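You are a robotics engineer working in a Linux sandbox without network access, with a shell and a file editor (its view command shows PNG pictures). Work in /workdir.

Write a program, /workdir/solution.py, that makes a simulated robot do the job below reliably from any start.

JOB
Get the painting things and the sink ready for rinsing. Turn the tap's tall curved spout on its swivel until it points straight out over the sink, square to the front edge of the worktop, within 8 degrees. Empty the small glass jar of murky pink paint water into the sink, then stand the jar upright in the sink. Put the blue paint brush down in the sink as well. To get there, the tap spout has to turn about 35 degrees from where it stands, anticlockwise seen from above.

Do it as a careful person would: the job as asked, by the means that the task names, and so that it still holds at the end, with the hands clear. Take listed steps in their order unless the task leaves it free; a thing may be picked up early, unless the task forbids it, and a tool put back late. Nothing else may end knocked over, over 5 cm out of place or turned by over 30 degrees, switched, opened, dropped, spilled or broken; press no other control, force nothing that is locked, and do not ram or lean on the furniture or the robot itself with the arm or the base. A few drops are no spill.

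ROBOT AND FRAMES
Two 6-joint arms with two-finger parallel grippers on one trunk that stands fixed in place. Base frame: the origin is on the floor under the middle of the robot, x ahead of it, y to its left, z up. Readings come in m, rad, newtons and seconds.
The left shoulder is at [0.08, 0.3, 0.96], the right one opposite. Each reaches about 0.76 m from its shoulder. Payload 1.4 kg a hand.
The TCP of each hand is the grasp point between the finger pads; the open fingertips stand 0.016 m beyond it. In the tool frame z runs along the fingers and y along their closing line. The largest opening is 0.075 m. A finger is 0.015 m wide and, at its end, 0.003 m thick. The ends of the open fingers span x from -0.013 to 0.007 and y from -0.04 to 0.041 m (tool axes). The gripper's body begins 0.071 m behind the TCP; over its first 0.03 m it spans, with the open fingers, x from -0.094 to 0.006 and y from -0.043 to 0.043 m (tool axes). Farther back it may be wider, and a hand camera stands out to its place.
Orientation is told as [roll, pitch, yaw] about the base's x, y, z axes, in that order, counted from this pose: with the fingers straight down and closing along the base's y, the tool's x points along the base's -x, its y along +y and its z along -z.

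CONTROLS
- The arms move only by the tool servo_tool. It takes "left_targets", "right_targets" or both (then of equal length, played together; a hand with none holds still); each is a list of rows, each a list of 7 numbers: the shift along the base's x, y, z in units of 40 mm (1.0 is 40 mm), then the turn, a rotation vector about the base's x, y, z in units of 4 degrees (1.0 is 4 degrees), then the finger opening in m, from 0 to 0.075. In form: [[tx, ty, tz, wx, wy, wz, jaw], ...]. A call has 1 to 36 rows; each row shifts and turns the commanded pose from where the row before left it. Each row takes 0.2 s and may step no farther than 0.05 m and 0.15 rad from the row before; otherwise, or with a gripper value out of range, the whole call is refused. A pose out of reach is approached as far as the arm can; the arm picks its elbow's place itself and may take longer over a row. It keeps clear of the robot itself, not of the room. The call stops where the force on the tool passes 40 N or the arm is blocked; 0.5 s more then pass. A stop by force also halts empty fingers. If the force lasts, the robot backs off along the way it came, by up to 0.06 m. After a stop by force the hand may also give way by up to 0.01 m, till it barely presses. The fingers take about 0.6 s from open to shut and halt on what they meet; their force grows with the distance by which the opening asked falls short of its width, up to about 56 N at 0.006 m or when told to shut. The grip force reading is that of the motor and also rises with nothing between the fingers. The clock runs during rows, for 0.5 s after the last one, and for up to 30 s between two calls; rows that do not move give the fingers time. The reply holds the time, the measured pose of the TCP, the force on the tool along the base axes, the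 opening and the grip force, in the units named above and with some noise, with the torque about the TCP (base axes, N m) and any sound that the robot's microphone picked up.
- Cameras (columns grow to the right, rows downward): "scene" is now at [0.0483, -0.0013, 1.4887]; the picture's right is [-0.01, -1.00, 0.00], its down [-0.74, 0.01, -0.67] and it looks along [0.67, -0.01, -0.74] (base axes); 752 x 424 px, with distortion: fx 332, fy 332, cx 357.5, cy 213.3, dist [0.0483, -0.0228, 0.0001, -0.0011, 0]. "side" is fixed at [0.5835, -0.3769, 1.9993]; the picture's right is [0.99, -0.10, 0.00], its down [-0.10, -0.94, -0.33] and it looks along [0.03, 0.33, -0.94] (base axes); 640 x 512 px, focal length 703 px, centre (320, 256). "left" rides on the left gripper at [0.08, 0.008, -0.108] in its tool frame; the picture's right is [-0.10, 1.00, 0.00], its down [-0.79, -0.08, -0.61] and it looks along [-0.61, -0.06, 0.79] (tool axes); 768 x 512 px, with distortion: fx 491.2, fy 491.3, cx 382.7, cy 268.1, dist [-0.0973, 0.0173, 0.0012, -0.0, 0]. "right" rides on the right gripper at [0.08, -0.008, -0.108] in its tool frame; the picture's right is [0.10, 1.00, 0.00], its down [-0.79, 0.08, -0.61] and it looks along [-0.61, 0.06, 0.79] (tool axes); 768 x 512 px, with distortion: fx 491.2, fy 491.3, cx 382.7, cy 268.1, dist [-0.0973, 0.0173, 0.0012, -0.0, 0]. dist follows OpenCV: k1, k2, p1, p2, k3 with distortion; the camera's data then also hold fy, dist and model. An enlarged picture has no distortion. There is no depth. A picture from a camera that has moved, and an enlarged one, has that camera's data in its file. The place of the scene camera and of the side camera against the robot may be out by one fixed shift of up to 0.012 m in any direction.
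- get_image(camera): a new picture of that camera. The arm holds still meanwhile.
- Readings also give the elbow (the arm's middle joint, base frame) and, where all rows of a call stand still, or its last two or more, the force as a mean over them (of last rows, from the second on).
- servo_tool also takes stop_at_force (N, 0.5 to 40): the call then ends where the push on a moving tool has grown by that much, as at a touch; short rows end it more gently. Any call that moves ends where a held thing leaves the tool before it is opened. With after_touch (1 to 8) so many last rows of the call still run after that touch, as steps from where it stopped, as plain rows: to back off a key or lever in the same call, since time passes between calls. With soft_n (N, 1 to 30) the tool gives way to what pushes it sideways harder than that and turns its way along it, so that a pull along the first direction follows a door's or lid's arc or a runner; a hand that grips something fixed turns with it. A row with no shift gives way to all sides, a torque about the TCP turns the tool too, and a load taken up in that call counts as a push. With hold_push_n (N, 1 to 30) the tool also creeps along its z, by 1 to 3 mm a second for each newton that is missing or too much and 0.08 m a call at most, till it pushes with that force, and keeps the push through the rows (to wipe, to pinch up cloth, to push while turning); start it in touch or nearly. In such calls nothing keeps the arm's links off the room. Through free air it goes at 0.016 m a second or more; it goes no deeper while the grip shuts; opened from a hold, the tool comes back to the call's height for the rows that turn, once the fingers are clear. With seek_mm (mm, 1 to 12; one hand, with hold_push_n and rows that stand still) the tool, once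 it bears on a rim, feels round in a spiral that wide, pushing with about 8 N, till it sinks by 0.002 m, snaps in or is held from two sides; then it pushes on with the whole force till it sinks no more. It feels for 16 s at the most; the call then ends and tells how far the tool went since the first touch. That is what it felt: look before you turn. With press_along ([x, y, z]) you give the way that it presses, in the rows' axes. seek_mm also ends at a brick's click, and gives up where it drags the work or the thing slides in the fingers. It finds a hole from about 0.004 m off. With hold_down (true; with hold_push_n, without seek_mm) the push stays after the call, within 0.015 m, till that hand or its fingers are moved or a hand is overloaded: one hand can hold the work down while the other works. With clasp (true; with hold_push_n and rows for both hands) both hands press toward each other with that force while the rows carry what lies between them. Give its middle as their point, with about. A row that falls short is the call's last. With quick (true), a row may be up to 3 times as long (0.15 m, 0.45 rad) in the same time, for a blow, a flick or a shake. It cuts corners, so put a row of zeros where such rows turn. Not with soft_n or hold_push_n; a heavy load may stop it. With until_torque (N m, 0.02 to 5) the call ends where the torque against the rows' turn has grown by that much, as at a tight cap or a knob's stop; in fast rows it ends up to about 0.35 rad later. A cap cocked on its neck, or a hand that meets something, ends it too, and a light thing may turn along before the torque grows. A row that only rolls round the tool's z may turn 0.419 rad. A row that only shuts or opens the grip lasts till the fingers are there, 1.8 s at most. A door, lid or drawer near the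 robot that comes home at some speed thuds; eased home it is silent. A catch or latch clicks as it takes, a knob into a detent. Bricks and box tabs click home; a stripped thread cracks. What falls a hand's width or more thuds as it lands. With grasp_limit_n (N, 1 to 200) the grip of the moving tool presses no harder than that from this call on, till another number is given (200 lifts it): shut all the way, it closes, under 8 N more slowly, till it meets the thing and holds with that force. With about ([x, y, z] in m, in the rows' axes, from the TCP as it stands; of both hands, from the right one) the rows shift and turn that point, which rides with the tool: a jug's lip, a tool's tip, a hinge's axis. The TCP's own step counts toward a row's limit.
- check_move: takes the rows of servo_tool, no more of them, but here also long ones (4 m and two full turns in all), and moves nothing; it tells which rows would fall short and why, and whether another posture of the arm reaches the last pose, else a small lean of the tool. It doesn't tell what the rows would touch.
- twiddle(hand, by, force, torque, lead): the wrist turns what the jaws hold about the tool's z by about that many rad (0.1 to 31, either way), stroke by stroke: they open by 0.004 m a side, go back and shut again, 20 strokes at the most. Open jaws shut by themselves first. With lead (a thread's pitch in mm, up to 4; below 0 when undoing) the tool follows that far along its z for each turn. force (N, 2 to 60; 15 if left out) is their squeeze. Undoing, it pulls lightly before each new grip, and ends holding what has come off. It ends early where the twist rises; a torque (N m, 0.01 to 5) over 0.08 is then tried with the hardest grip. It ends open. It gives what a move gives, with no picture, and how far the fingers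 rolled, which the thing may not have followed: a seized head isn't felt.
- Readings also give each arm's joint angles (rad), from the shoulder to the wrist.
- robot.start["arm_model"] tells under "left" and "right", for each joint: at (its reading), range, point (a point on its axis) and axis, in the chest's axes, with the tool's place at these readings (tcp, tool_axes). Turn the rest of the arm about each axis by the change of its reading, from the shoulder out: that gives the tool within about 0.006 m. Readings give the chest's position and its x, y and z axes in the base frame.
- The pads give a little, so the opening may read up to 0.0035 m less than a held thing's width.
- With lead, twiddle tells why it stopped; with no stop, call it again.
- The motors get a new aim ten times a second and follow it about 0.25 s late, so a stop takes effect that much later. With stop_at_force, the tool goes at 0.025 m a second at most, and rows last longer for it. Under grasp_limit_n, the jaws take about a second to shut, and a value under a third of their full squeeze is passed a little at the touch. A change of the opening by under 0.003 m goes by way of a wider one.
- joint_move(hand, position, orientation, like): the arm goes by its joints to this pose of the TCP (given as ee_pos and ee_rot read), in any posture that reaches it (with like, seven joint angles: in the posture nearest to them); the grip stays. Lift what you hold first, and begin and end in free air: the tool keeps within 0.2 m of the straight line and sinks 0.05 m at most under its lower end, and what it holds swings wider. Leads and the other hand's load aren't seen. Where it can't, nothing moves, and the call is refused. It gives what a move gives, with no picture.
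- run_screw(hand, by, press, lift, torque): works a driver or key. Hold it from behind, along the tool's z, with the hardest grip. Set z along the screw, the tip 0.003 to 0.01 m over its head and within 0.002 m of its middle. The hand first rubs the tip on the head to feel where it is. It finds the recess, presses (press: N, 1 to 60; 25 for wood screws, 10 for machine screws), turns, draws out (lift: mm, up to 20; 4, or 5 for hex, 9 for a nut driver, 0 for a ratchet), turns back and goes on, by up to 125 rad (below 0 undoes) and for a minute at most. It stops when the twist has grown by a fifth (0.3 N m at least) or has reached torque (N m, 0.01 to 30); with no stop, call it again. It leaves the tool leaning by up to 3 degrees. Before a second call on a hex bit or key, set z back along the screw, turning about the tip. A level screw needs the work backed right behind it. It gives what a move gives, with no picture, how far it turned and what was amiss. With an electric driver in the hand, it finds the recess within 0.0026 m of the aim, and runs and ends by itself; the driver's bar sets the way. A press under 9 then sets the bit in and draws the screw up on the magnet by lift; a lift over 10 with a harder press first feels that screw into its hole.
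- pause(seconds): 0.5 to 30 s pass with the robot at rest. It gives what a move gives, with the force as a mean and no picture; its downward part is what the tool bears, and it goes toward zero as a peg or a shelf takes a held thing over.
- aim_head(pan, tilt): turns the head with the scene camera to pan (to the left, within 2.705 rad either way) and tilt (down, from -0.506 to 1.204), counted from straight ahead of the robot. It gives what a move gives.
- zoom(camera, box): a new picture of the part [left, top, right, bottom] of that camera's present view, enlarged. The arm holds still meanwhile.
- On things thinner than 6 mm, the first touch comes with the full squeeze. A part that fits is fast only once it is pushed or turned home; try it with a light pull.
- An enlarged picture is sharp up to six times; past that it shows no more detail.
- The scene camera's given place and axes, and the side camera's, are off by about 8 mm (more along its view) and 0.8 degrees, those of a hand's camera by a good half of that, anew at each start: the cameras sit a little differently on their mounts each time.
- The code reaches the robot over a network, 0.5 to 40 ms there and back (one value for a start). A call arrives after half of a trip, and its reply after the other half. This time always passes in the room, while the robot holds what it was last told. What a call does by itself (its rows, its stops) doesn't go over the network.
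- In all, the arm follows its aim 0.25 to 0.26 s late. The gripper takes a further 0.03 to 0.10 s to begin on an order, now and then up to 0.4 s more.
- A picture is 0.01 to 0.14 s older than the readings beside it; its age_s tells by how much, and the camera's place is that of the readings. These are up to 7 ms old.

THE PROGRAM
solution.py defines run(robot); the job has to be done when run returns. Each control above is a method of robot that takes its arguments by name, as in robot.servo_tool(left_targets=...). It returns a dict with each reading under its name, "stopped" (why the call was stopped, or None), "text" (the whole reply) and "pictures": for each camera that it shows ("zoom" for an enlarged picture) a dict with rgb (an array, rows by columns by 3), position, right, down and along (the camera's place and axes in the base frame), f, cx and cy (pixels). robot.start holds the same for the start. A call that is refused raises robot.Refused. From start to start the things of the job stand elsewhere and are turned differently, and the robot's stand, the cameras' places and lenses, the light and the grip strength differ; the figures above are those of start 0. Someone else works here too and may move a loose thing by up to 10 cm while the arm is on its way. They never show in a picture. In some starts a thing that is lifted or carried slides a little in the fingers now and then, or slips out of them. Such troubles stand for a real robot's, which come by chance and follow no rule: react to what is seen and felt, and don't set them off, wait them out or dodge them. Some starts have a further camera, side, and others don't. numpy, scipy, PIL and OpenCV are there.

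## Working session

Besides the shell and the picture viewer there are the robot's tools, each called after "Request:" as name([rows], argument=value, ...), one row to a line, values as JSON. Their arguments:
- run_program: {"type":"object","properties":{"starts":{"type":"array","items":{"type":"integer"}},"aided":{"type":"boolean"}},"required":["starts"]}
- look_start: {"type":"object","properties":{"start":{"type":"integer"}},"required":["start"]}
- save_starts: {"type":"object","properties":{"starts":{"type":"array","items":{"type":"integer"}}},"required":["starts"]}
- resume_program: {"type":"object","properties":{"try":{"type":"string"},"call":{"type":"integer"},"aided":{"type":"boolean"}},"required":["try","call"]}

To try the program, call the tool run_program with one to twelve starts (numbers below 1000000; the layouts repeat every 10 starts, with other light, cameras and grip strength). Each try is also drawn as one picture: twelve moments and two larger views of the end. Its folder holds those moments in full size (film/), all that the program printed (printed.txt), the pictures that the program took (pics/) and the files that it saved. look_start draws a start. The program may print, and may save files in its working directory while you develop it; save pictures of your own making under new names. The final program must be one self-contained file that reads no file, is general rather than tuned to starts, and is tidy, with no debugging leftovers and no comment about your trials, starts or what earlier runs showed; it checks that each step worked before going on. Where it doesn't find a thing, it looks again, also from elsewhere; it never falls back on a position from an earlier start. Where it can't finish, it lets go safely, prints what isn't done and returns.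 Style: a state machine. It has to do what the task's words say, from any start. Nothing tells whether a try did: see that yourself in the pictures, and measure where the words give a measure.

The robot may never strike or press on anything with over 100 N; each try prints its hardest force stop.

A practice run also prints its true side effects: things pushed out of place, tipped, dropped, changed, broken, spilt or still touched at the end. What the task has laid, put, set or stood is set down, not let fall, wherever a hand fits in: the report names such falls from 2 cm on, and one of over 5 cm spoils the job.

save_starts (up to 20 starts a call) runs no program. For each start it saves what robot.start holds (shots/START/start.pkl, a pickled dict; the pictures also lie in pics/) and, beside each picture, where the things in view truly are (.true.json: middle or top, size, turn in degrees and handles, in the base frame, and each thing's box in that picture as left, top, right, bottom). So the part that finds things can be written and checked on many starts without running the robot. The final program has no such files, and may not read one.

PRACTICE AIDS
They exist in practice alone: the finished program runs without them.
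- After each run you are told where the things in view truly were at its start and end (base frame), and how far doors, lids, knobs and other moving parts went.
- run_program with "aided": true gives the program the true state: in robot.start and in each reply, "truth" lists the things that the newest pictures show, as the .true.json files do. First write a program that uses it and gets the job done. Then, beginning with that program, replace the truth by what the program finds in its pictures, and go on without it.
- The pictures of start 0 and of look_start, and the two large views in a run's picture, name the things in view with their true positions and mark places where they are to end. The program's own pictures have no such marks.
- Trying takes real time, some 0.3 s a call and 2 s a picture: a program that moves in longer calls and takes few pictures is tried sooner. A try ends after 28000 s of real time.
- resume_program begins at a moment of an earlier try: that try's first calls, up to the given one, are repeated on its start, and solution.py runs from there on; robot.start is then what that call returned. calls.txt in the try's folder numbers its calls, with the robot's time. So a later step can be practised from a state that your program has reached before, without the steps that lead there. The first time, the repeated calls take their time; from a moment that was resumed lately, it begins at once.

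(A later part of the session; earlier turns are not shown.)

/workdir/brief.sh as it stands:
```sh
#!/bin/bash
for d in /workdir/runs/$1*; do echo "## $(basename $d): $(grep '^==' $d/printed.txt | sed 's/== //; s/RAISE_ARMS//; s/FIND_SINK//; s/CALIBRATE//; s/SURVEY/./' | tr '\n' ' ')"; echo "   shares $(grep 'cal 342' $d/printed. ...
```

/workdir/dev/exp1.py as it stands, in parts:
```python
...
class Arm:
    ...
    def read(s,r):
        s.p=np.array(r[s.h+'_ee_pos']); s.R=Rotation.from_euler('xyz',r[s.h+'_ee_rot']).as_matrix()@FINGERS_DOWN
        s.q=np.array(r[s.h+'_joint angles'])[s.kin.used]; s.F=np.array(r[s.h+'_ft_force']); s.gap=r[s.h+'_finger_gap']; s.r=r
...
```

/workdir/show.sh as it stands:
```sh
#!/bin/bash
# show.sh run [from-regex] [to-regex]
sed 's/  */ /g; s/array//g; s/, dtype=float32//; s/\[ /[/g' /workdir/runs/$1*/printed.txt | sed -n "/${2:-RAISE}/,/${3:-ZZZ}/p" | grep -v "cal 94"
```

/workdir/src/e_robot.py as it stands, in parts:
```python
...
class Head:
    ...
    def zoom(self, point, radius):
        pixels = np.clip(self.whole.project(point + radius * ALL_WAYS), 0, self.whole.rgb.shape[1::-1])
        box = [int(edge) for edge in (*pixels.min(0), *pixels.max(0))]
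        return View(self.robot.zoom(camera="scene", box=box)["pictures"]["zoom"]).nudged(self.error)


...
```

Request:
run_program(starts=[20,21,22,23,24,25,26,27,28,29,30,31])

```text
start 20: the program ran to its end; ended at 255 s after 99 calls; force stops 0; side effects: none; picture: runs/009_start20/film.png
truly, at the start (base frame, m): tap spout middle [0.848, -0.155, 1.182], turned to -35.0 degrees (shut 0.0, open 60.0); rinse jar middle [0.409, -0.11, 0.958], turned 170.0 degrees; sink bowl middle [0.679, -0.2, 0.752], turned -90.0 degrees; sink bowl inside top [0.677, -0.2, 0.74], turned -90.0 degrees; blue wash brush middle [0.404, 0.121, 0.914], turned -69.0 degrees; mug middle [0.6, 0.391, 0.957], turned -60.0 degrees; cupboard door middle [0.411, 0.528, 0.515], turned to 0.0 degrees (shut 0.0, open 94.0)
truly, at the end (base frame, m): tap spout middle [0.834, -0.199, 1.182], turned to -0.7 degrees (shut 0.0, open 60.0); rinse jar middle [0.753, -0.323, 0.788], turned 117.0 degrees; sink bowl middle [0.679, -0.2, 0.752], turned -90.0 degrees; sink bowl inside top [0.677, -0.2, 0.74], turned -90.0 degrees; blue wash brush middle [0.638, -0.198, 0.744], turned -89.0 degrees
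truly, parts that move: tap spout turns from 0 (shut) to 60 (open) degrees: -35 at the start, -35 to -0.7 on the way, -0.7 at the end; cupboard door turns from 0 (shut) to 94 (open) degrees: 0 at the start, 0 to 0 on the way, 0 at the end; tap lever turns from 0 (shut) to 40 (open) degrees: 0 at the start, 0 to 0 on the way, 0 at the end; right sink cupboard door turns from 0 (shut) to 94 (open) degrees: 0 at the start, 0 to 0 on the way, 0 at the end; left sink cupboard door turns from 0 (shut) to 94 (open) degrees: 0 at the start, 0 to 0 on the way, 0 at the end

start 21: the program ran to its end; ended at 197 s after 78 calls; force stops 0; side effects: rinse jar tipped; spilled 5 ml or g; rinse jar was dropped, not set down; something was spilt; picture: runs/009_start21/film.png
truly, at the start (base frame, m): tap spout middle [0.798, -0.255, 1.182], turned to -35.0 degrees (shut 0.0, open 60.0); rinse jar middle [0.352, -0.273, 0.958], turned -169.0 degrees; sink bowl middle [0.629, -0.3, 0.752], turned -90.0 degrees; sink bowl inside top [0.627, -0.3, 0.74], turned -90.0 degrees; blue wash brush middle [0.451, -0.015, 0.914], turned -3.0 degrees; mug middle [0.55, 0.288, 0.957], turned -60.0 degrees; tap lever middle [0.862, -0.36, 0.982], turned to 0.0 degrees (shut 0.0, open 40.0); plug middle [0.856, -0.11, 0.926], turned -90.0 degrees; water jug middle [0.65, 0.438, 1.015], turned -90.0 degrees
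truly, at the end (base frame, m): tap spout middle [0.784, -0.299, 1.182], turned to -0.5 degrees (shut 0.0, open 60.0); rinse jar middle [0.631, -0.341, 0.781], turned 33.0 degrees; sink bowl middle [0.629, -0.3, 0.752], turned -90.0 degrees; sink bowl inside top [0.627, -0.3, 0.74], turned -90.0 degrees; blue wash brush middle [0.451, -0.015, 0.914], turned -3.0 degrees; mug middle [0.55, 0.288, 0.957], turned -60.0 degrees
truly, parts that move: tap spout turns from 0 (shut) to 60 (open) degrees: -35 at the start, -35 to -0.5 on the way, -0.5 at the end; tap lever turns from 0 (shut) to 40 (open) degrees: 0 at the start, 0 to 0 on the way, 0 at the end

start 22: the program ran to its end; ended at 297 s after 118 calls; force stops 0; side effects: none; picture: runs/009_start22/film.png
truly, at the start (base frame, m): tap spout middle [0.848, -0.055, 1.182], turned to -35.0 degrees (shut 0.0, open 60.0); rinse jar middle [0.409, -0.279, 0.958], turned -83.0 degrees; sink bowl middle [0.679, -0.1, 0.752], turned -90.0 degrees; sink bowl inside top [0.677, -0.1, 0.74], turned -90.0 degrees; blue wash brush middle [0.413, -0.124, 0.914], turned -79.0 degrees; mug middle [0.6, 0.261, 0.957], turned -60.0 degrees; water jug middle [0.7, 0.411, 1.015], turned -90.0 degrees
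truly, at the end (base frame, m): tap spout middle [0.834, -0.097, 1.182], turned to -1.9 degrees (shut 0.0, open 60.0); rinse jar middle [0.737, -0.218, 0.788], turned -101.0 degrees; sink bowl middle [0.679, -0.1, 0.752], turned -90.0 degrees; sink bowl inside top [0.677, -0.1, 0.74], turned -90.0 degrees; blue wash brush middle [0.646, -0.162, 0.744], turned 89.0 degrees
truly, parts that move: tap spout turns from 0 (shut) to 60 (open) degrees: -35 at the start, -35 to -1.9 on the way, -1.9 at the end; tap lever turns from 0 (shut) to 40 (open) degrees: 0 at the start, 0 to 0 on the way, 0 at the end; right sink cupboard door turns from 0 (shut) to 94 (open) degrees: 0 at the start, 0 to 0 on the way, 0 at the end

start 23: the program ran to its end; ended at 257 s after 101 calls; force stops 0; side effects: none; picture: runs/009_start23/film.png
truly, at the start (base frame, m): tap spout middle [0.848, -0.255, 1.182], turned to -35.0 degrees (shut 0.0, open 60.0); rinse jar middle [0.41, -0.103, 0.958], turned 41.0 degrees; sink bowl middle [0.679, -0.3, 0.752], turned -90.0 degrees; sink bowl inside top [0.677, -0.3, 0.74], turned -90.0 degrees; blue wash brush middle [0.551, 0.075, 0.914], turned 57.0 degrees; mug middle [0.6, 0.404, 0.957], turned -60.0 degrees; cupboard door middle [0.411, 0.428, 0.515], turned to 0.0 degrees (shut 0.0, open 94.0)
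truly, at the end (base frame, m): tap spout middle [0.834, -0.299, 1.182], turned to -0.6 degrees (shut 0.0, open 60.0); rinse jar middle [0.749, -0.418, 0.788], turned 2.0 degrees; sink bowl middle [0.679, -0.3, 0.752], turned -90.0 degrees; sink bowl inside top [0.677, -0.3, 0.74], turned -90.0 degrees; blue wash brush middle [0.719, -0.219, 0.744], turned 30.0 degrees
truly, parts that move: tap spout turns from 0 (shut) to 60 (open) degrees: -35 at the start, -35 to -0.6 on the way, -0.6 at the end; cupboard door turns from 0 (shut) to 94 (open) degrees: 0 at the start, 0 to 0 on the way, 0 at the end; tap lever turns from 0 (shut) to 40 (open) degrees: 0 at the start, 0 to 0 on the way, 0 at the end

start 24: the program ran to its end; ended at 251 s after 100 calls; force stops 0; side effects: none; picture: runs/009_start24/film.png
truly, at the start (base frame, m): tap spout middle [0.848, 0.045, 1.182], turned to -35.0 degrees (shut 0.0, open 60.0); rinse jar middle [0.401, 0.133, 0.958], turned 176.0 degrees; sink bowl middle [0.679, 0.0, 0.752], turned -90.0 degrees; sink bowl inside top [0.677, 0.0, 0.74], turned -90.0 degrees; blue wash brush middle [0.526, 0.372, 0.914], turned 18.0 degrees
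truly, at the end (base frame, m): tap spout middle [0.834, 0.003, 1.182], turned to -2.5 degrees (shut 0.0, open 60.0); rinse jar middle [0.732, 0.123, 0.788], turned -149.0 degrees; sink bowl middle [0.679, 0.0, 0.752], turned -90.0 degrees; sink bowl inside top [0.677, 0.0, 0.74], turned -90.0 degrees; blue wash brush middle [0.645, 0.031, 0.744], turned -89.0 degrees
truly, parts that move: tap spout turns from 0 (shut) to 60 (open) degrees: -35 at the start, -35 to -2.5 on the way, -2.5 at the end; tap lever turns from 0 (shut) to 40 (open) degrees: 0 at the start, 0 to 0 on the way, 0 at the end; left sink cupboard door turns from 0 (shut) to 94 (open) degrees: 0 at the start, 0 to 0 on the way, 0 at the end

start 25: the program ran to its end; ended at 349 s after 145 calls; force stops 0; side effects: none; picture: runs/009_start25/film.png
truly, at the start (base frame, m): tap spout middle [0.848, -0.055, 1.182], turned to -35.0 degrees (shut 0.0, open 60.0); rinse jar middle [0.406, -0.089, 0.958], turned 104.0 degrees; sink bowl middle [0.679, -0.1, 0.752], turned -90.0 degrees; sink bowl inside top [0.677, -0.1, 0.74], turned -90.0 degrees; blue wash brush middle [0.436, 0.225, 0.914], turned 179.0 degrees; mug middle [0.6, 0.519, 0.957], turned -60.0 degrees
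truly, at the end (base frame, m): tap spout middle [0.834, -0.097, 1.182], turned to -2.1 degrees (shut 0.0, open 60.0); rinse jar middle [0.727, -0.22, 0.788], turned 58.0 degrees; sink bowl middle [0.679, -0.1, 0.752], turned -90.0 degrees; sink bowl inside top [0.677, -0.1, 0.74], turned -90.0 degrees; blue wash brush middle [0.643, -0.093, 0.744], turned 91.0 degrees; mug middle [0.6, 0.519, 0.957], turned -60.0 degrees
truly, parts that move: tap spout turns from 0 (shut) to 60 (open) degrees: -35 at the start, -35 to -2.1 on the way, -2.1 at the end; tap lever turns from 0 (shut) to 40 (open) degrees: 0 at the start, 0 to 0 on the way, 0 at the end; left sink cupboard door turns from 0 (shut) to 94 (open) degrees: 0 at the start, 0 to 0 on the way, 0 at the end; right sink cupboard door turns from 0 (shut) to 94 (open) degrees: 0 at the start, 0 to 0 on the way, 0 at the end

start 26: the program ran to its end; ended at 250 s after 96 calls; force stops 0; side effects: none; picture: runs/009_start26/film.png
truly, at the start (base frame, m): tap spout middle [0.798, -0.205, 1.182], turned to -35.0 degrees (shut 0.0, open 60.0); rinse jar middle [0.35, -0.218, 0.958], turned 95.0 degrees; sink bowl middle [0.629, -0.25, 0.752], turned -90.0 degrees; sink bowl inside top [0.627, -0.25, 0.74], turned -90.0 degrees; blue wash brush middle [0.371, 0.052, 0.914], turned 108.0 degrees; mug middle [0.55, 0.369, 0.957], turned -60.0 degrees; tap lever middle [0.862, -0.31, 0.982], turned to 0.0 degrees (shut 0.0, open 40.0); water jug middle [0.65, 0.519, 1.015], turned -90.0 degrees; plug middle [0.856, -0.06, 0.926], turned -90.0 degrees
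truly, at the end (base frame, m): tap spout middle [0.784, -0.25, 1.182], turned to 0.2 degrees (shut 0.0, open 60.0); rinse jar middle [0.728, -0.375, 0.788], turned 68.0 degrees; sink bowl middle [0.629, -0.25, 0.752], turned -90.0 degrees; sink bowl inside top [0.627, -0.25, 0.74], turned -90.0 degrees; blue wash brush middle [0.587, -0.244, 0.744], turned 90.0 degrees; mug middle [0.55, 0.369, 0.957], turned -60.0 degrees
truly, parts that move: tap spout turns from 0 (shut) to 60 (open) degrees: -35 at the start, -35 to 0.2 on the way, 0.2 at the end; tap lever turns from 0 (shut) to 40 (open) degrees: 0 at the start, 0 to 0 on the way, 0 at the end; right sink cupboard door turns from 0 (shut) to 94 (open) degrees: 0 at the start, 0 to 0 on the way, 0 at the end; left sink cupboard door turns from 0 (shut) to 94 (open) degrees: 0 at the start, 0 to 0 on the way, 0 at the end

start 27: the program ran to its end; ended at 254 s after 102 calls; force stops 0; side effects: none; picture: runs/009_start27/film.png
truly, at the start (base frame, m): tap spout middle [0.848, 0.045, 1.182], turned to -35.0 degrees (shut 0.0, open 60.0); rinse jar middle [0.404, -0.12, 0.958], turned 33.0 degrees; sink bowl middle [0.679, 0.0, 0.752], turned -90.0 degrees; sink bowl inside top [0.677, 0.0, 0.74], turned -90.0 degrees; blue wash brush middle [0.401, 0.04, 0.914], turned -74.0 degrees; mug middle [0.6, 0.41, 0.957], turned -60.0 degrees
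truly, at the end (base frame, m): tap spout middle [0.834, 0.003, 1.182], turned to -2.4 degrees (shut 0.0, open 60.0); rinse jar middle [0.732, -0.089, 0.788], turned 22.0 degrees; sink bowl middle [0.679, 0.0, 0.752], turned -90.0 degrees; sink bowl inside top [0.677, 0.0, 0.74], turned -90.0 degrees; blue wash brush middle [0.639, 0.003, 0.744], turned -90.0 degrees; mug middle [0.6, 0.41, 0.957], turned -60.0 degrees
truly, parts that move: tap spout turns from 0 (shut) to 60 (open) degrees: -35 at the start, -35 to -2.4 on the way, -2.4 at the end; tap lever turns from 0 (shut) to 40 (open) degrees: 0 at the start, 0 to 0 on the way, 0 at the end; right sink cupboard door turns from 0 (shut) to 94 (open) degrees: 0 at the start, 0 to 0 on the way, 0 at the end; left sink cupboard door turns from 0 (shut) to 94 (open) degrees: 0 at the start, 0 to 0 on the way, 0 at the end

start 28: the program ran to its end; ended at 86 s after 68 calls; force stops 0; side effects: none; picture: runs/009_start28/film.png
truly, at the start (base frame, m): tap spout middle [0.848, -0.055, 1.182], turned to -35.0 degrees (shut 0.0, open 60.0); rinse jar middle [0.409, -0.195, 0.958], turned 16.0 degrees; sink bowl middle [0.679, -0.1, 0.752], turned -90.0 degrees; sink bowl inside top [0.677, -0.1, 0.74], turned -90.0 degrees; blue wash brush middle [0.43, 0.015, 0.914], turned -90.0 degrees; mug middle [0.6, 0.395, 0.957], turned -60.0 degrees
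truly, at the end (base frame, m): tap spout middle [0.848, -0.055, 1.182], turned to -35.0 degrees (shut 0.0, open 60.0); rinse jar middle [0.409, -0.195, 0.958], turned 16.0 degrees; sink bowl middle [0.679, -0.1, 0.752], turned -90.0 degrees; sink bowl inside top [0.677, -0.1, 0.74], turned -90.0 degrees; blue wash brush middle [0.43, 0.015, 0.914], turned -90.0 degrees; mug middle [0.6, 0.395, 0.957], turned -60.0 degrees
truly, parts that move: tap spout turns from 0 (shut) to 60 (open) degrees: -35 at the start, -35 to -35 on the way, -35 at the end

start 29: the program ran to its end; ended at 255 s after 98 calls; force stops 0; side effects: none; picture: runs/009_start29/film.png
truly, at the start (base frame, m): tap spout middle [0.798, -0.205, 1.182], turned to -35.0 degrees (shut 0.0, open 60.0); rinse jar middle [0.355, -0.263, 0.958], turned -91.0 degrees; sink bowl middle [0.629, -0.25, 0.752], turned -90.0 degrees; sink bowl inside top [0.627, -0.25, 0.74], turned -90.0 degrees; blue wash brush middle [0.38, -0.117, 0.914], turned -90.0 degrees; mug middle [0.55, 0.262, 0.957], turned -60.0 degrees; tap lever middle [0.862, -0.31, 0.982], turned to 0.0 degrees (shut 0.0, open 40.0); water jug middle [0.65, 0.413, 1.015], turned -90.0 degrees; plug middle [0.856, -0.06, 0.926], turned -90.0 degrees
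truly, at the end (base frame, m): tap spout middle [0.784, -0.247, 1.182], turned to -2.4 degrees (shut 0.0, open 60.0); rinse jar middle [0.737, -0.37, 0.788], turned -122.0 degrees; sink bowl middle [0.629, -0.25, 0.752], turned -90.0 degrees; sink bowl inside top [0.627, -0.25, 0.74], turned -90.0 degrees; blue wash brush middle [0.615, -0.197, 0.744], turned -105.0 degrees; mug middle [0.55, 0.262, 0.957], turned -60.0 degrees
truly, parts that move: tap spout turns from 0 (shut) to 60 (open) degrees: -35 at the start, -35 to -2.4 on the way, -2.4 at the end; tap lever turns from 0 (shut) to 40 (open) degrees: 0 at the start, 0 to 0 on the way, 0 at the end; left sink cupboard door turns from 0 (shut) to 94 (open) degrees: 0 at the start, 0 to 0 on the way, 0 at the end

start 30: the program ran to its end; ended at 252 s after 99 calls; force stops 0; side effects: none; picture: runs/009_start30/film.png
truly, at the start (base frame, m): tap spout middle [0.848, -0.155, 1.182], turned to -35.0 degrees (shut 0.0, open 60.0); rinse jar middle [0.409, -0.11, 0.958], turned 170.0 degrees; sink bowl middle [0.679, -0.2, 0.752], turned -90.0 degrees; sink bowl inside top [0.677, -0.2, 0.74], turned -90.0 degrees; blue wash brush middle [0.404, 0.121, 0.914], turned -69.0 degrees; mug middle [0.6, 0.391, 0.957], turned -60.0 degrees; cupboard door middle [0.411, 0.528, 0.515], turned to 0.0 degrees (shut 0.0, open 94.0)
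truly, at the end (base frame, m): tap spout middle [0.834, -0.199, 1.182], turned to -0.5 degrees (shut 0.0, open 60.0); rinse jar middle [0.756, -0.324, 0.788], turned 121.0 degrees; sink bowl middle [0.679, -0.2, 0.752], turned -90.0 degrees; sink bowl inside top [0.677, -0.2, 0.74], turned -90.0 degrees; blue wash brush middle [0.639, -0.196, 0.744], turned -89.0 degrees
truly, parts that move: tap spout turns from 0 (shut) to 60 (open) degrees: -35 at the start, -35 to -0.5 on the way, -0.5 at the end; cupboard door turns from 0 (shut) to 94 (open) degrees: 0 at the start, 0 to 0 on the way, 0 at the end; tap lever turns from 0 (shut) to 40 (open) degrees: 0 at the start, 0 to 0 on the way, 0 at the end; right sink cupboard door turns from 0 (shut) to 94 (open) degrees: 0 at the start, 0 to 0 on the way, 0 at the end; left sink cupboard door turns from 0 (shut) to 94 (open) degrees: 0 at the start, 0 to 0 on the way, 0 at the end

start 31: the program ran to its end; ended at 247 s after 97 calls; force stops 0; side effects: none; picture: runs/009_start31/film.png
truly, at the start (base frame, m): tap spout middle [0.798, -0.255, 1.182], turned to -35.0 degrees (shut 0.0, open 60.0); rinse jar middle [0.352, -0.273, 0.958], turned -169.0 degrees; sink bowl middle [0.629, -0.3, 0.752], turned -90.0 degrees; sink bowl inside top [0.627, -0.3, 0.74], turned -90.0 degrees; blue wash brush middle [0.451, -0.015, 0.914], turned -3.0 degrees; mug middle [0.55, 0.288, 0.957], turned -60.0 degrees; tap lever middle [0.862, -0.36, 0.982], turned to 0.0 degrees (shut 0.0, open 40.0); plug middle [0.856, -0.11, 0.926], turned -90.0 degrees; water jug middle [0.65, 0.438, 1.015], turned -90.0 degrees
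truly, at the end (base frame, m): tap spout middle [0.784, -0.298, 1.182], turned to -1.6 degrees (shut 0.0, open 60.0); rinse jar middle [0.73, -0.418, 0.788], turned 164.0 degrees; sink bowl middle [0.629, -0.3, 0.752], turned -90.0 degrees; sink bowl inside top [0.627, -0.3, 0.74], turned -90.0 degrees; blue wash brush middle [0.613, -0.216, 0.744], turned 72.0 degrees; mug middle [0.55, 0.288, 0.957], turned -60.0 degrees
truly, parts that move: tap spout turns from 0 (shut) to 60 (open) degrees: -35 at the start, -35 to -1.6 on the way, -1.6 at the end; tap lever turns from 0 (shut) to 40 (open) degrees: 0 at the start, 0 to 0 on the way, 0 at the end; left sink cupboard door turns from 0 (shut) to 94 (open) degrees: 0 at the start, 0 to 0 on the way, 0 at the end
```

```bash
cd /workdir && bash brief.sh 009; bash show.sh 009_start21 PICK_JAR; bash show.sh 009_start28 | cut -c1-200 | head -60
```

```text
## 009_start20:    . TURN_SPOUT . PICK_JAR EMPTY_JAR STAND_JAR . PICK_BRUSH LAY_BRUSH . 
   shares 0.94 0.94 0.89 0.82 0.83 0.71 0.67 0.64 0.86 0.80 0.86 0.94 
## 009_start21:    . TURN_SPOUT . PICK_JAR EMPTY_JAR RECOVER . GIVE_UP 
   shares 0.94 0.92 0.56 0.69 0.63 0.85 0.88 0.75 0.90 0.91 0.65 0.79 0.97 0.67 0.76 
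EMPTY_JAR: the right arm stopped: stopped in row 26 (right hand): the held thing left the tool; the commanded pose is now the measured one
gave up
## 009_start22:    . TURN_SPOUT . TURN_SPOUT . PICK_JAR EMPTY_JAR STAND_JAR . PICK_BRUSH LAY_BRUSH . 
   shares 0.95 0.96 0.87 0.81 0.91 0.73 0.90 0.82 0.88 0.76 
## 009_start23:    . TURN_SPOUT . PICK_JAR EMPTY_JAR STAND_JAR . PICK_BRUSH LAY_BRUSH . 
   shares 0.96 0.95 0.85 0.83 0.76 0.92 0.81 0.94 0.75 0.82 
## 009_start24:    . TURN_SPOUT . PICK_JAR EMPTY_JAR STAND_JAR . PICK_BRUSH LAY_BRUSH . 
   shares 0.96 0.95 0.85 0.82 0.83 0.84 0.88 0.77 0.81 0.85 
## 009_start25:    . TURN_SPOUT . TURN_SPOUT . PICK_JAR EMPTY_JAR STAND_JAR . PICK_BRUSH LAY_BRUSH . PICK_BRUSH LAY_BRUSH RECOVER . 
   shares 0.96 0.96 0.83 0.85 0.63 0.79 0.91 0.78 0.72 0.82 0.75 
LAY_BRUSH: the right arm stopped: out of reach
#139 t338 r {'right hand out of reach, approached as far as the arm can': "row 1 (row 1: the arm can't take that pose from this posture; short by 0.0 
## 009_start26:    . TURN_SPOUT . PICK_JAR EMPTY_JAR STAND_JAR . PICK_BRUSH LAY_BRUSH . 
   shares 0.94 0.92 0.85 0.90 0.73 0.90 0.93 0.84 0.96 0.92 
## 009_start27:    . TURN_SPOUT . PICK_JAR EMPTY_JAR STAND_JAR . PICK_BRUSH LAY_BRUSH . 
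   shares 0.96 0.96 0.87 0.82 0.92 0.84 0.84 0.93 0.72 0.85 
## 009_start28:    . TURN_SPOUT RECOVER . TURN_SPOUT RECOVER . TURN_SPOUT RECOVER . TURN_SPOUT RECOVER . TURN_SPOUT RECOVER . TURN_SPOUT RECOVER . TURN_SPOUT RECOVER . TURN_SPOUT RECOVER . TURN_SPOUT RECOVER . TURN_SPOUT RECOVER . GIVE_UP 
   shares 0.96 0.97 0.56 0.85 0.80 0.83 0.86 0.80 0.86 0.65 0.80 0.75 
TURN_SPOUT: no hand can reach the spout
TURN_SPOUT: no hand can reach the spout
TURN_SPOUT: no hand can reach the spout
TURN_SPOUT: no hand can reach the spout
TURN_SPOUT: no hand can reach the spout
TURN_SPOUT: no hand can reach the spout
TURN_SPOUT: no hand can reach the spout
TURN_SPOUT: no hand can reach the spout
TURN_SPOUT: no hand can reach the spout
TURN_SPOUT: no hand can reach the spout
gave up
## 009_start29:    . TURN_SPOUT . PICK_JAR EMPTY_JAR STAND_JAR . PICK_BRUSH LAY_BRUSH . 
   shares 0.93 0.94 0.90 0.86 0.79 0.91 0.98 0.78 0.88 0.78 
## 009_start30:    . TURN_SPOUT . PICK_JAR EMPTY_JAR STAND_JAR . PICK_BRUSH LAY_BRUSH . 
   shares 0.95 0.94 0.91 0.82 0.88 0.71 0.69 0.75 0.77 0.83 0.96 
## 009_start31:    . TURN_SPOUT . PICK_JAR EMPTY_JAR STAND_JAR . PICK_BRUSH LAY_BRUSH . 
   shares 0.91 0.91 0.88 0.93 0.86 0.91 0.96 0.88 0.94 0.88 
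== PICK_JAR
 choose take the jar right 1.8 -0.02 lean 26 bank 0
 #61 t144 r at [-297.9 21.6 1062.5] miss [-2. -2.4 -2.5] qlag [7 6 -14 3 0 3] ++---+ F [-3 0 -3] gap 75.0 0.1 
 #62 rim (([-275. , 28.9, 1005.9]), ([1. , 3.2, 0.9]), ([83.2]))
 #63 t149 r at [-325.6 23.8 1001.2] miss [-0.8 -0.7 0.3] qlag [1 1 3 -8 -1 1] +-+-++ F [1 0 2] gap 75.0 0.1 
 #64 rim (([-271.8, 28. , 1012.4]), ([3.2, -1. , 6.5]), ([68.7]))
 #65 t154 r at [-275.4 28.7 1002. ] miss [-0.4 -0.3 1.2] qlag [-4 8 -4 4 -10 -1] -+---+ F [-4 0 0] gap 75.0 0.1 
 #66 rim None
 #67 t156 r at [-270.6 28.9 1011.2] miss [4.4 -0. 10.3] qlag [0 11 0 34 0 3] -+---+ F [-4 1 3] gap 63.6 55.8 
 #68 t159 r at [-275.9 28.9 1026. ] miss [-0.9 -0.1 -4.9] qlag [0 -1 -11 4 0 1] ---+-+ F [-2 0 -6] gap 63.3 54.7 
== EMPTY_JAR
 #69 t167 r at [-42.6 7.1 988.1] miss [0.2 0.7 63. ] qlag [1 64 149 -193 13 12] -++-++ F [-4 -1 -2] gap 63.3 54.3 
 #70 t168 r at [-40.9 8.1 931.7] miss [1.9 1.7 6.7] qlag [0 15 0 7 14 12] -++-++ F [0 0 -1] gap 63.3 54.0 
 #71 t173 r at [-44.9 -0.4 948. ] miss [-2.6 -0.2 -2.3] qlag [0 6 -17 8 0 14] -+-+-+ F [-5 0 -6] gap 63.0 50.5 
 #72 t180 r at [-39.5 -40.6 946.2] miss [-0.8 -0.1 -13.3] qlag [-2 -1 -13 7 -56 -4] -+-+-- F [-5 4 -4] gap 61.3 54.9 
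 #74 t188 r at [-37.9 7.1 930.8] miss [4.9 0.7 5.7] qlag [3 5 7 14 9 -2] +++-+- F [0 1 -1] gap 0.0 43.6 stopped in row 26 (right hand): the held thing left the tool; the comm 
EMPTY_JAR: the right arm stopped: stopped in row 26 (right hand): the held thing left the tool; the commanded pose is now the measured one
== RECOVER
 #75 t190 r at [-37.9 7.5 930.6] miss [-0. 0.4 -0.2] qlag [0 9 7 16 -16 -1] +++-+- F [-2 0 1] gap 75.0 0.2 
== SURVEY
 #76 t197 r at [-453.8 -144.9 1099. ] miss [1.2 -0.8 0.1] qlag [-8 3 -5 10 -8 -6] --++-- F [2 1 2] gap 75.0 0.0 
 #78 spout -0.5
 #78 brush (([-179.1, 285.6, 910. ]), -3)
== GIVE_UP
gave up
 
== RAISE_ARMS
 #1 t6 l at [351.1 298.9 1146.8] miss [-0.3 0.7 -4.2] qlag [3 -3 -11 0 2 1] 0---00 F [-1 -1 -2] gap 74.8 0.0 
 #2 t9 l at [175.4 445.2 1101.4] miss [-0.5 -0.8 1.7] qlag [-8 -5 11 -11 -10 -6] --+-++ F [1 0 1] gap 74.8 0.0 
 #3 t14 r at [350.9 -297.5 1146.5] miss [-0.2 0.4 -5. ] qlag [-3 0 -19 6 -4 -2] 0--+00 F [0 1 -3] gap 75.0 0.1 
 #4 t17 r at [174.7 -445.7 1099.8] miss [-1.3 0.3 0.1] qlag [0 0 2 -5 -4 0] --+-++ F [1 0 2] gap 75.0 0.1 
== FIND_SINK
 #7 cal 342 share 0.96 [-678.3 102.3 -1.2 -4.1 18.1 -8.1] moved [-28.3 102.3 -1.2]
 #10 cal 342 share 0.97 [-678. 101. -1.6 -6.6 16.7 -7.9] moved [0.2 -1.3 -0.5]
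 #12 spout -35.0
 #13 rim (([-268.9, -96. , 1005. ]), ([1.6, 1.9, 0. ]), ([95.7]))
 #13 brush (([-247.3, 117.3, 910. ]), -90)
== CALIBRATE
 #14 t28 l at [-404.3 262.6 1072.3] miss [-2.7 1.3 1. ] qlag [-1 11 -1 -7 -3 -1] +++--+ F [0 2 0] gap 74.8 0.0 
 #15 cal 342 share 0.56 [1.3 -2.7 -14.6 -1.9 2.1 -26.3 -673.8 101. 5. 0.5 -0.3 -6.2 -3. 3.6 2.2] moved [7.8 0.6 8.5]
 #16 t32 l at [-296.7 375.6 1052. ] miss [-2.5 0.6 1.5] qlag [1 11 -2 -6 0 -4] -++--- F [0 -1 1] gap 74.8 0.0 
 #17 cal 342 share 0.85 [4.4 -2. -3.7 -16.7 -25.7 -5.7 -685.3 106. 0.5 0.5 -0.3 -6.2 -3.1 3.9 2.3] moved [-2. 1.1 2.3]
 #18 t37 l at [-308.5 143.2 1040. ] miss [-0.6 2.3 1.2] qlag [4 13 -14 8 5 8] ++-+++ F [-2 4 -2] gap 74.8 0.1 
 #19 cal 342 share 0.80 [-12.3 -1.8 -2.6 -5. -36.6 -20.6 -683.5 103.1 0.2 0.7 -0.7 -6. -5. 2.5 0.4] moved [3.7 2.8 -0.3]
 #20 t43 l at [-194.8 289.5 1058.4] miss [-2. 0.1 -0.7] qlag [-2 6 -9 0 -6 -4] -+---- F [0 -1 0] gap 74.8 0.0 
 #21 cal 342 share 0.83 [-9.3 -3.7 -2.9 -6.6 -36.3 -20.9 -682.1 102.6 1. 0.6 -0.8 -6.1 -5.7 2.9 -0.2] moved [1.4 -1.6 1.5]
 #22 t47 l at [-304.6 231. 1065.5] miss [0.2 -0.3 -2.4] qlag [3 -6 2 -4 9 6] +-+-++ F [3 -2 2] gap 74.8 0.0 
 #23 cal 342 share 0.86 [-10. -3.2 -1.5 -6.8 -34.9 -23.2 -682.5 101.9 0.4 0.7 -0.9 -6.1 -5.9 2.6 -0.5] moved [-0.3 -0.2 -1. ]
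 #24 t53 l at [-503.8 548.8 1104.1] miss [-0.1 1.8 2. ] qlag [4 1 2 6 -1 3] --++-- F [2 0 0] gap 74.8 0.1 
 #25 t58 r at [-389.7 -148.6 1091.8] miss [-3.5 -1.6 -3.4] qlag [4 11 -17 -1 -9 1] ++---+ F [-2 0 -2] gap 75.0 0.0 
 #26 cal 342 share 0.80 [-3.5 -1.9 -3.1 -17. 25.3 -2.6 -684.7 100.7 0.3 -0.5 -3.7 2.5 -1.7 2.8 2.7] moved [-3.8 -4.6 -0.4]
 #27 t63 r at [-286.8 -156.1 1129.9] miss [-2.3 -0.8 -1.2] qlag [3 14 -19 8 7 -5] ++-++- F [-2 -2 -2] gap 75.0 0.1 
 #28 cal 342 share 0.86 [3.2 3.5 -3.5 -24.9 28.8 -1. -687.5 102.3 2.1 -0.3 -3.6 2.5 -1.4 1.6 3.4] moved [-0.9 3.9 0.4]
 #29 t67 r at [-360.1 -237.4 1016.2] miss [-0.1 0.7 -0.8] qlag [-6 -5 2 -3 -7 -9] --+--- F [2 1 1] gap 75.0 0.0 
 #30 cal 342 share 0.65 [4.7 3.3 -3.7 -23.2 28.4 -0.5 -686.8 102.1 1.6 -0.3 -3.6 2.5 -1.4 2. 3.5] moved [0.6 0.2 -0.4]
 #31 t71 r at [-240.2 -255.3 1021.2] miss [-3.5 1. -1.6] qlag [-1 9 -13 0 -4 -3] -+---- F [-2 1 -1] gap 75.0 0.1 
 #32 cal 342 share 0.80 [5.5 4. -2.6 -22. 29.1 1.6 -686.9 101.9 2.4 -0.4 -3.6 2.4 -1.5 2.1 3.6] moved [0.2 0.6 -0.6]
 #33 t76 r at [-461.1 -82. 1056.1] miss [1.5 1.5 0.7] qlag [4 0 1 8 6 5] +-++++ F [2 0 2] gap 75.0 0.1 
 #34 cal 342 share 0.75 [7.4 1.3 -3. -19.3 33.5 -0.8 -686.6 100.9 1.7 -0.3 -3.4 2.5 -0.5 1.4 4.7] moved [-0.3 -1.8 -0.4]
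 #35 t82 r at [-511.5 -352.1 1103.4] miss [-0.2 -1.1 -1.4] qlag [0 3 -9 8 -7 -6] ---+-- F [2 1 -2] gap 75.0 0.1 
== SURVEY
 #37 spout -35.0
 #38 rim (([-268.9, -96. , 1005. ]), ([1.3, 1.7, 0. ]), ([95.7]))
 #38 brush (([-247.3, 117.3, 910. ]), -90)
== TURN_SPOUT
TURN_SPOUT: no hand can reach the spout
== RECOVER
== SURVEY
 #40 spout -35.0
 #41 rim (([-268.9, -96. , 1005. ]), ([1.3, 1.9, 0. ]), ([95.8]))
 #41 brush (([-247.3, 117.3, 910. ]), -90)
== TURN_SPOUT
TURN_SPOUT: no hand can reach the spout
== RECOVER
== SURVEY
 #43 spout -35.0
 #44 rim (([-268.9, -96. , 1005. ]), ([1.2, 1.8, 0. ]), ([95.8]))
 #44 brush (([-247.3, 117.3, 910. ]), -90)
== TURN_SPOUT
TURN_SPOUT: no hand can reach the spout
== RECOVER
== SURVEY
 #46 spout -35.0
 #47 rim (([-268.9, -96. , 1005. ]), ([1.3, 1.8, 0. ]), ([95.6]))
 #47 brush (([-247.3, 117.3, 910. ]), -90)
== TURN_SPOUT
```

View /workdir/runs/009_start21/film.png

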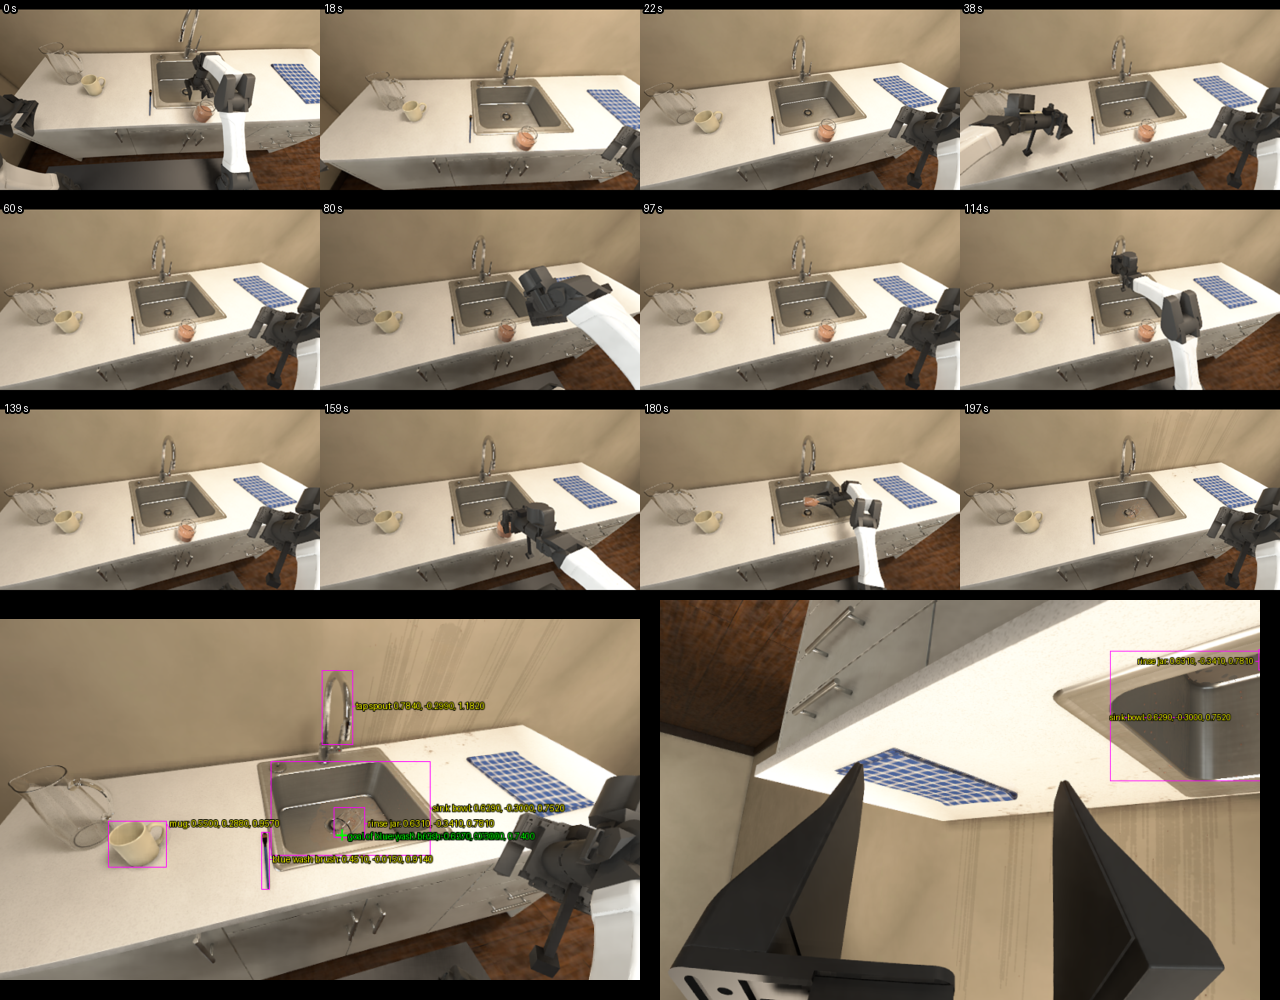

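```bash
cd /workdir && for d in runs/00[6-9]_*; do echo -n "$(basename $d) "; bash show.sh $(basename $d) PICK_JAR EMPTY_JAR | python -c "
import sys,re
L=sys.stdin.read().split('\n'); out=[]
rims=[l for l in L if ' rim ' in l][:3]
for l in rims:
    m=re.findall(r'\[([^\]]*)\]',l); out.append(('d('+m[1]+')'+m[2]) if m else 'None')
for i,l in enumerate(L):
    m=re.search(r'miss \[([^\]]*)\].*gap ([\d.]+) ([\d.]+)',l)
    if m and float(m[2])<70:
        p=[re.search(r'miss \[([^\]]*)\].*gap ([\d.]+) ([\d.]+)',x) for x in L[:i]]; p=[x for x in p if x][-1]
        out.append('| pre '+p[1]+' f'+p[3]+' | post '+m[1]+' gap '+m[2]); break
print(' '.join(out))"; done; ls runs/009_start21/pics | tail -22 | grep png
```

```text
006_start0 d(-0.4, 4. , 1.4)81.5
007_start1 None d(2.7, 1.8, 0. )100. None | pre 0.5 0.1 -0.4 f0.0 | post 1.4 0.1 2.9 gap 66.7
007_start2 d(3.3, 1. , -1.1)51.5 d(7.4, 0.5, 3.1)56.4 d(7.3, -0.5, 2.8)67.5 | pre 0.4 0.2 2.7 f0.0 | post 0.5 0.4 2.8 gap 66.5
007_start3 d(-0.5, 4. , -0.1)92.7 None d(0.4, 0.2, 1.4)49.3 | pre 1.1 -0.3 0.8 f0.1 | post 1.4 -0.1 1.1 gap 66.3
008_start1 d(1.4, 2.5, 0.2)82.4 d(4.6, 0.4, 4.7)71.3 d(-1.1, -5.5, 0.4)46.6 | pre 0.1 -0.1 -0.2 f1.3 | post 3.4 0.1 7.3 gap 66.1
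008_start4 d(-1.4, 0.4, -0.6)94. d(4. , -1.6, 4.7)75.9 d(9.4, -3.9, 4.1)78.7 | pre 0.9 -0.8 -0.3 f0.0 | post 2.2 -0.9 2.4 gap 66.9
008_start5 d(-0.5, 3.4, 1.6)95. d(4.2, 2.5, 4.1)72.7 d(5.8, 2.7, 3.8)77.3 | pre 0.5 0.6 0.6 f0.1 | post 1.5 1. 1.5 gap 65.3
008_start6 d(3.8, 8.7, -1.5)85.3 d(3.9, 1.4, 5.4)76.2 d(7.3, 1.6, 4.8)83.2 | pre 0.3 0.8 -0.  f0.1 | post 0.7 2.3 2.  gap 67.0
008_start7 d(-0.5, 1.9, 0.1)82.8 d(4. , 0.2, 2.8)76.1 d(6.9, 3.7, 3. )79. | pre 0.3 -1. 0.6 f0.0 | post 1.4 -0.2 1.5 gap 65.2
008_start8 d(1.3, 2.3, 1.1)88.6 d(2.6, -0.3, 3.7)64.7 d(8.2, 1.7, 4.6)74.4 | pre 0.9 -0.1 -0.4 f0.3 | post 3.3 0.4 2.5 gap 65.8
008_start9 d(-0.5, 1.5, 1.7)87.2 d(7.4, -0.7, 2. )64.5 d(9.2, -0.2, 2.1)83.5 | pre 0.4 0.3 -0.2 f0.1 | post 0.6 1.5 0.1 gap 66.9
009_start20 d(-2.7, 3.3, 0.1)86.6 d(2.9, 0.8, 5.3)78.9 d(5. , 3. , 4.6)78.9 | pre -0.4 -0.6 -0.3 f0.0 | post 0.9 -0.5 1.9 gap 66.3
009_start21 d(1. , 3.2, 0.9)83.2 d(3.2, -1. , 6.5)68.7 None | pre -0.4 -0.3 1.2 f0.1 | post 4.4 -0. 10.3 gap 63.6
009_start22 d(0.4, 2.7, -1.8)93.4 d(1.3, -0.8, 4.3)67.7 None | pre 2.8 0.1 3.1 f0.4 | post 5.3 0.7 9.8 gap 66.6
009_start23 d(0.6, 4.5, -0.9)96. None d(1.1, -0.1, 2.5)53.9 | pre 0.5 0.6 0.6 f0.2 | post 1.1 1.2 0.8 gap 66.3
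009_start24 d(-1.9, 0.4, 0.4)99.7 d(3.7, -0.5, 4.9)73.2 d(6.8, -2.8, 4.6)75.8 | pre 1. -0.5 1.1 f0.1 | post 0.8 -0.2 0.7 gap 66.6
009_start25 d(-0.1, 1.2, 1.2)88.3 d(5.8, 2.9, 4.1)75.7 d(8.3, 3.5, 4.1)77.3 | pre 0.7 1.4 1.8 f0.1 | post 1.5 2.1 2.9 gap 65.2
009_start26 d(3.1, 4.7, -1.7)84.2 d(3.6, 1.2, 5.4)77.3 d(7.5, 1.3, 4.6)82.3 | pre 0.1 0.6 0.3 f0.0 | post 1. 0. 2.1 gap 66.9
009_start27 d(-0.3, 2. , 0.3)90.8 d(0.9, -1.9, 3.3)72.1 d(4.6, 1.7, 3.5)77.3 | pre 0.1 -0.7 0.  f0.1 | post 0.9 -0.4 1.5 gap 65.8
009_start28 
009_start29 d(-1.3, 0.4, -0.2)84.7 d(3.7, -1. , 4. )81.5 d(5. , -0.1, 3.9)76.1 | pre 0.6 0.8 -0.6 f0.0 | post 1.7 0.3 0.9 gap 65.6
009_start30 d(-1.4, 7.2, 0.4)86.5 d(2. , 0. , 6.2)74.5 d(7.2, 3.8, 5.8)84.7 | pre -0.4 -0.1 -0.7 f0.0 | post 1.2 1.1 2.6 gap 66.6
009_start31 d(0. , 0.5, 1.2)80.1 d(3.4, 0.6, 3.1)76.6 d(7.1, -0.3, 3.1)83. | pre -0.7 -0.4 -0.8 f0.1 | post 0.3 -0.8 0.7 gap 66.6
055_scene.png
056_zoom.png
057_zoom.png
076_scene.png
077_zoom.png
078_zoom.png
080_right.png
083_right.png
085_right.png
100_scene.png
101_zoom.png
```

```bash
cd /workdir && cat mont.py; ls runs/009_start30/pics | grep -E "right.png|left.png" | tail -5; python mont.py v/a.png 3 0.6 runs/009_start21/pics/08{0,3,5}_right.png $(ls runs/009_start30/pics/*right.png | tail -3)
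```

```text
import sys
from PIL import Image
# mont.py out cols scale files...
out,cols,sc=sys.argv[1],int(sys.argv[2]),float(sys.argv[3])
ims=[Image.open(f).convert('RGB') for f in sys.argv[4:]]
ims=[i.resize((int(i.width*sc),int(i.height*sc)),Image.LANCZOS) for i in ims]
w=max(i.width for i in ims);h=max(i.height for i in ims)
rows=(len(ims)+cols-1)//cols
M=Image.new('RGB',(w*cols,h*rows))
for k,i in enumerate(ims): M.paste(i,((k%cols)*w,(k//cols)*h))
M.save(out)
040_right.png
068_right.png
072_right.png
075_right.png
099_right.png
```

View /workdir/v/a.png

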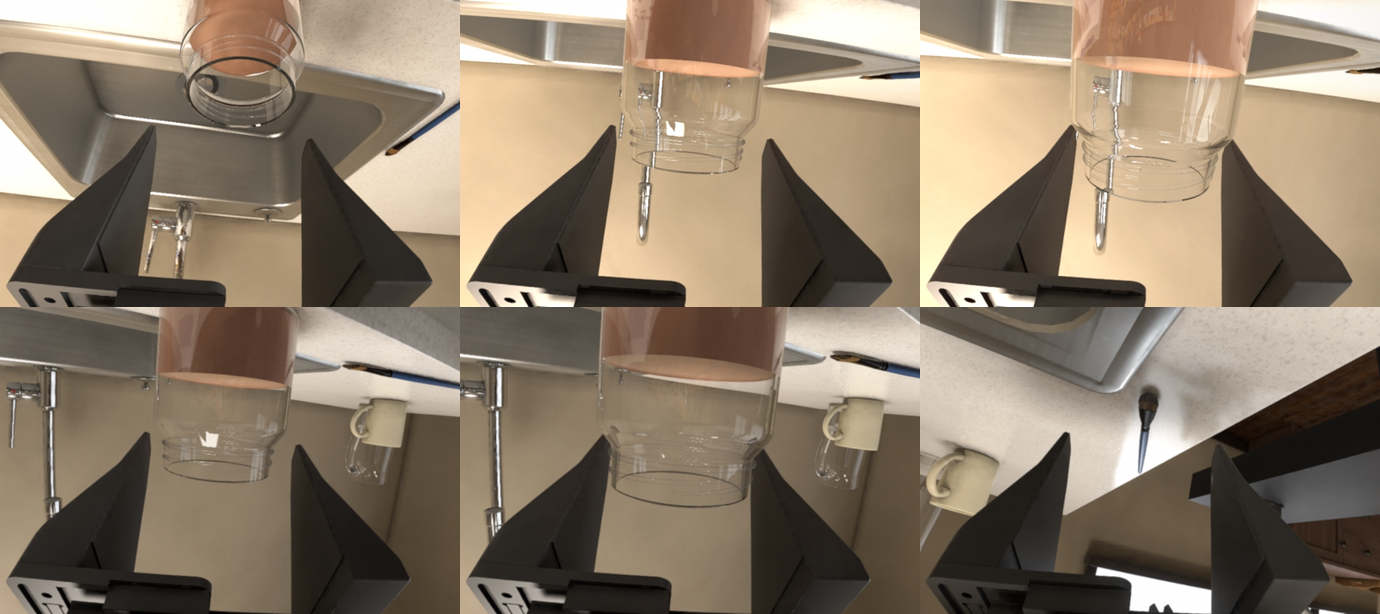

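```bash
cd /workdir && sed -n 60,70p runs/009_start21/calls.txt | cut -c1-160; cp solution.py dev/sol_009.py; cat > solution.py <<'E'
import numpy as np
np.set_printoptions(precision=1, suppress=True)
def run(robot):
    def say(tag, r):
        print(tag, np.array(r['right_ee_pos'])*1e3, np.degrees(r['right_ee_rot']), 'gap', r['right_finger_gap'], r['right_gripper_force'], r['right_ft_force'])
    def jar():
        r = robot.get_image(camera='right')
        print('   ', [t for t in r.get('truth', []) if 'jar' in str(t)])
    def go(d, jaw, n=5, **k):
        return robot.servo_tool(right_targets=[[*(np.array(d)/40/max(n-2,1)),0,0,0,jaw]]*(n-2)+[[0]*6+[jaw]]*2, **k)
    say('start', robot.start); jar()
    say('close', go([0,0,0], 0.0, grasp_limit_n=200)); jar()
    robot.zoom(camera='scene', box=[380,230,500,330])
    say('lift', go([0,0,50], 0.0, 12)); jar()
    print(' '*2000)
E
```

```text
60 139.0 s zoom
61 144.2 s servo_tool
62 144.2 s get_image
63 149.4 s servo_tool
64 149.5 s get_image
65 154.1 s servo_tool
66 154.1 s get_image
67 156.1 s servo_tool
68 158.8 s servo_tool
69 166.6 s servo_tool
70 168.5 s servo_tool
```

Request:
resume_program(try="009_start21", call=65, aided=true)

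```text
start 21: the program ran to its end; ended at 159 s after 6 calls; force stops 0; side effects: rinse jar is still touched; picture: runs/010_start21/film.png
truly, at the start (base frame, m): tap spout middle [0.798, -0.255, 1.182], turned to -35.0 degrees (shut 0.0, open 60.0); rinse jar middle [0.352, -0.273, 0.958], turned -169.0 degrees; sink bowl middle [0.629, -0.3, 0.752], turned -90.0 degrees; sink bowl inside top [0.627, -0.3, 0.74], turned -90.0 degrees; blue wash brush middle [0.451, -0.015, 0.914], turned -3.0 degrees; mug middle [0.55, 0.288, 0.957], turned -60.0 degrees; tap lever middle [0.862, -0.36, 0.982], turned to 0.0 degrees (shut 0.0, open 40.0); plug middle [0.856, -0.11, 0.926], turned -90.0 degrees; water jug middle [0.65, 0.438, 1.015], turned -90.0 degrees
truly, at the end (base frame, m): tap spout middle [0.784, -0.299, 1.182], turned to -0.5 degrees (shut 0.0, open 60.0); rinse jar middle [0.359, -0.271, 0.971], turned -165.0 degrees; sink bowl middle [0.629, -0.3, 0.752], turned -90.0 degrees; sink bowl inside top [0.627, -0.3, 0.74], turned -90.0 degrees; blue wash brush middle [0.451, -0.015, 0.914], turned -3.0 degrees; mug middle [0.55, 0.288, 0.957], turned -60.0 degrees
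truly, parts that move: tap spout turns from 0 (shut) to 60 (open) degrees: -35 at the start, -35 to -0.5 on the way, -0.5 at the end; tap lever turns from 0 (shut) to 40 (open) degrees: 0 at the start, 0 to 0 on the way, 0 at the end
': 7, 'foot_top_z': [0.909, 1.016]}]
close [ 358.1 -270.1 1014. ] [  5.  -67.8   0.1] gap 0.0639 56.2 [-2.2, 1.5, 2.5]
    [{'name': 'rinse jar', 'centre': [0.373, -0.27, 0.964], 'size': [0.082, 0.082, 0.096], 'yaw': -165.0, 'tilt': 11, 'foot_top_z': [0.908, 1.02]}]
lift [ 341.6 -271.  1024.2] [  3.9 -59.7   1.3] gap 0.0633 54.1 [-1.7, -0.2, -7.2]
    [{'name': 'rinse jar', 'centre': [0.359, -0.271, 0.971], 'size': [0.082, 0.082, 0.096], 'yaw': -165.0, 'tilt': 7, 'foot_top_z': [0.918, 1.024]}]
```

```bash
cd /workdir && head -3 runs/010_start21/printed.txt; python mont.py v/a.png 2 0.8 $(ls runs/010_start21/pics/*.png | tail -4)
```

```text
start [ 353.4 -270.4 1004.6] [  4.6 -65.6   0.2] gap 0.075 0.1 [-4.6, -0.4, 0.5]
    [{'name': 'rinse jar', 'centre': [0.37, -0.27, 0.962], 'size': [0.082, 0.082, 0.096], 'yaw': -167.0, 'tilt': 7, 'foot_top_z': [0.909, 1.016]}]
close [ 358.1 -270.1 1014. ] [  5.  -67.8   0.1] gap 0.0639 56.2 [-2.2, 1.5, 2.5]
```

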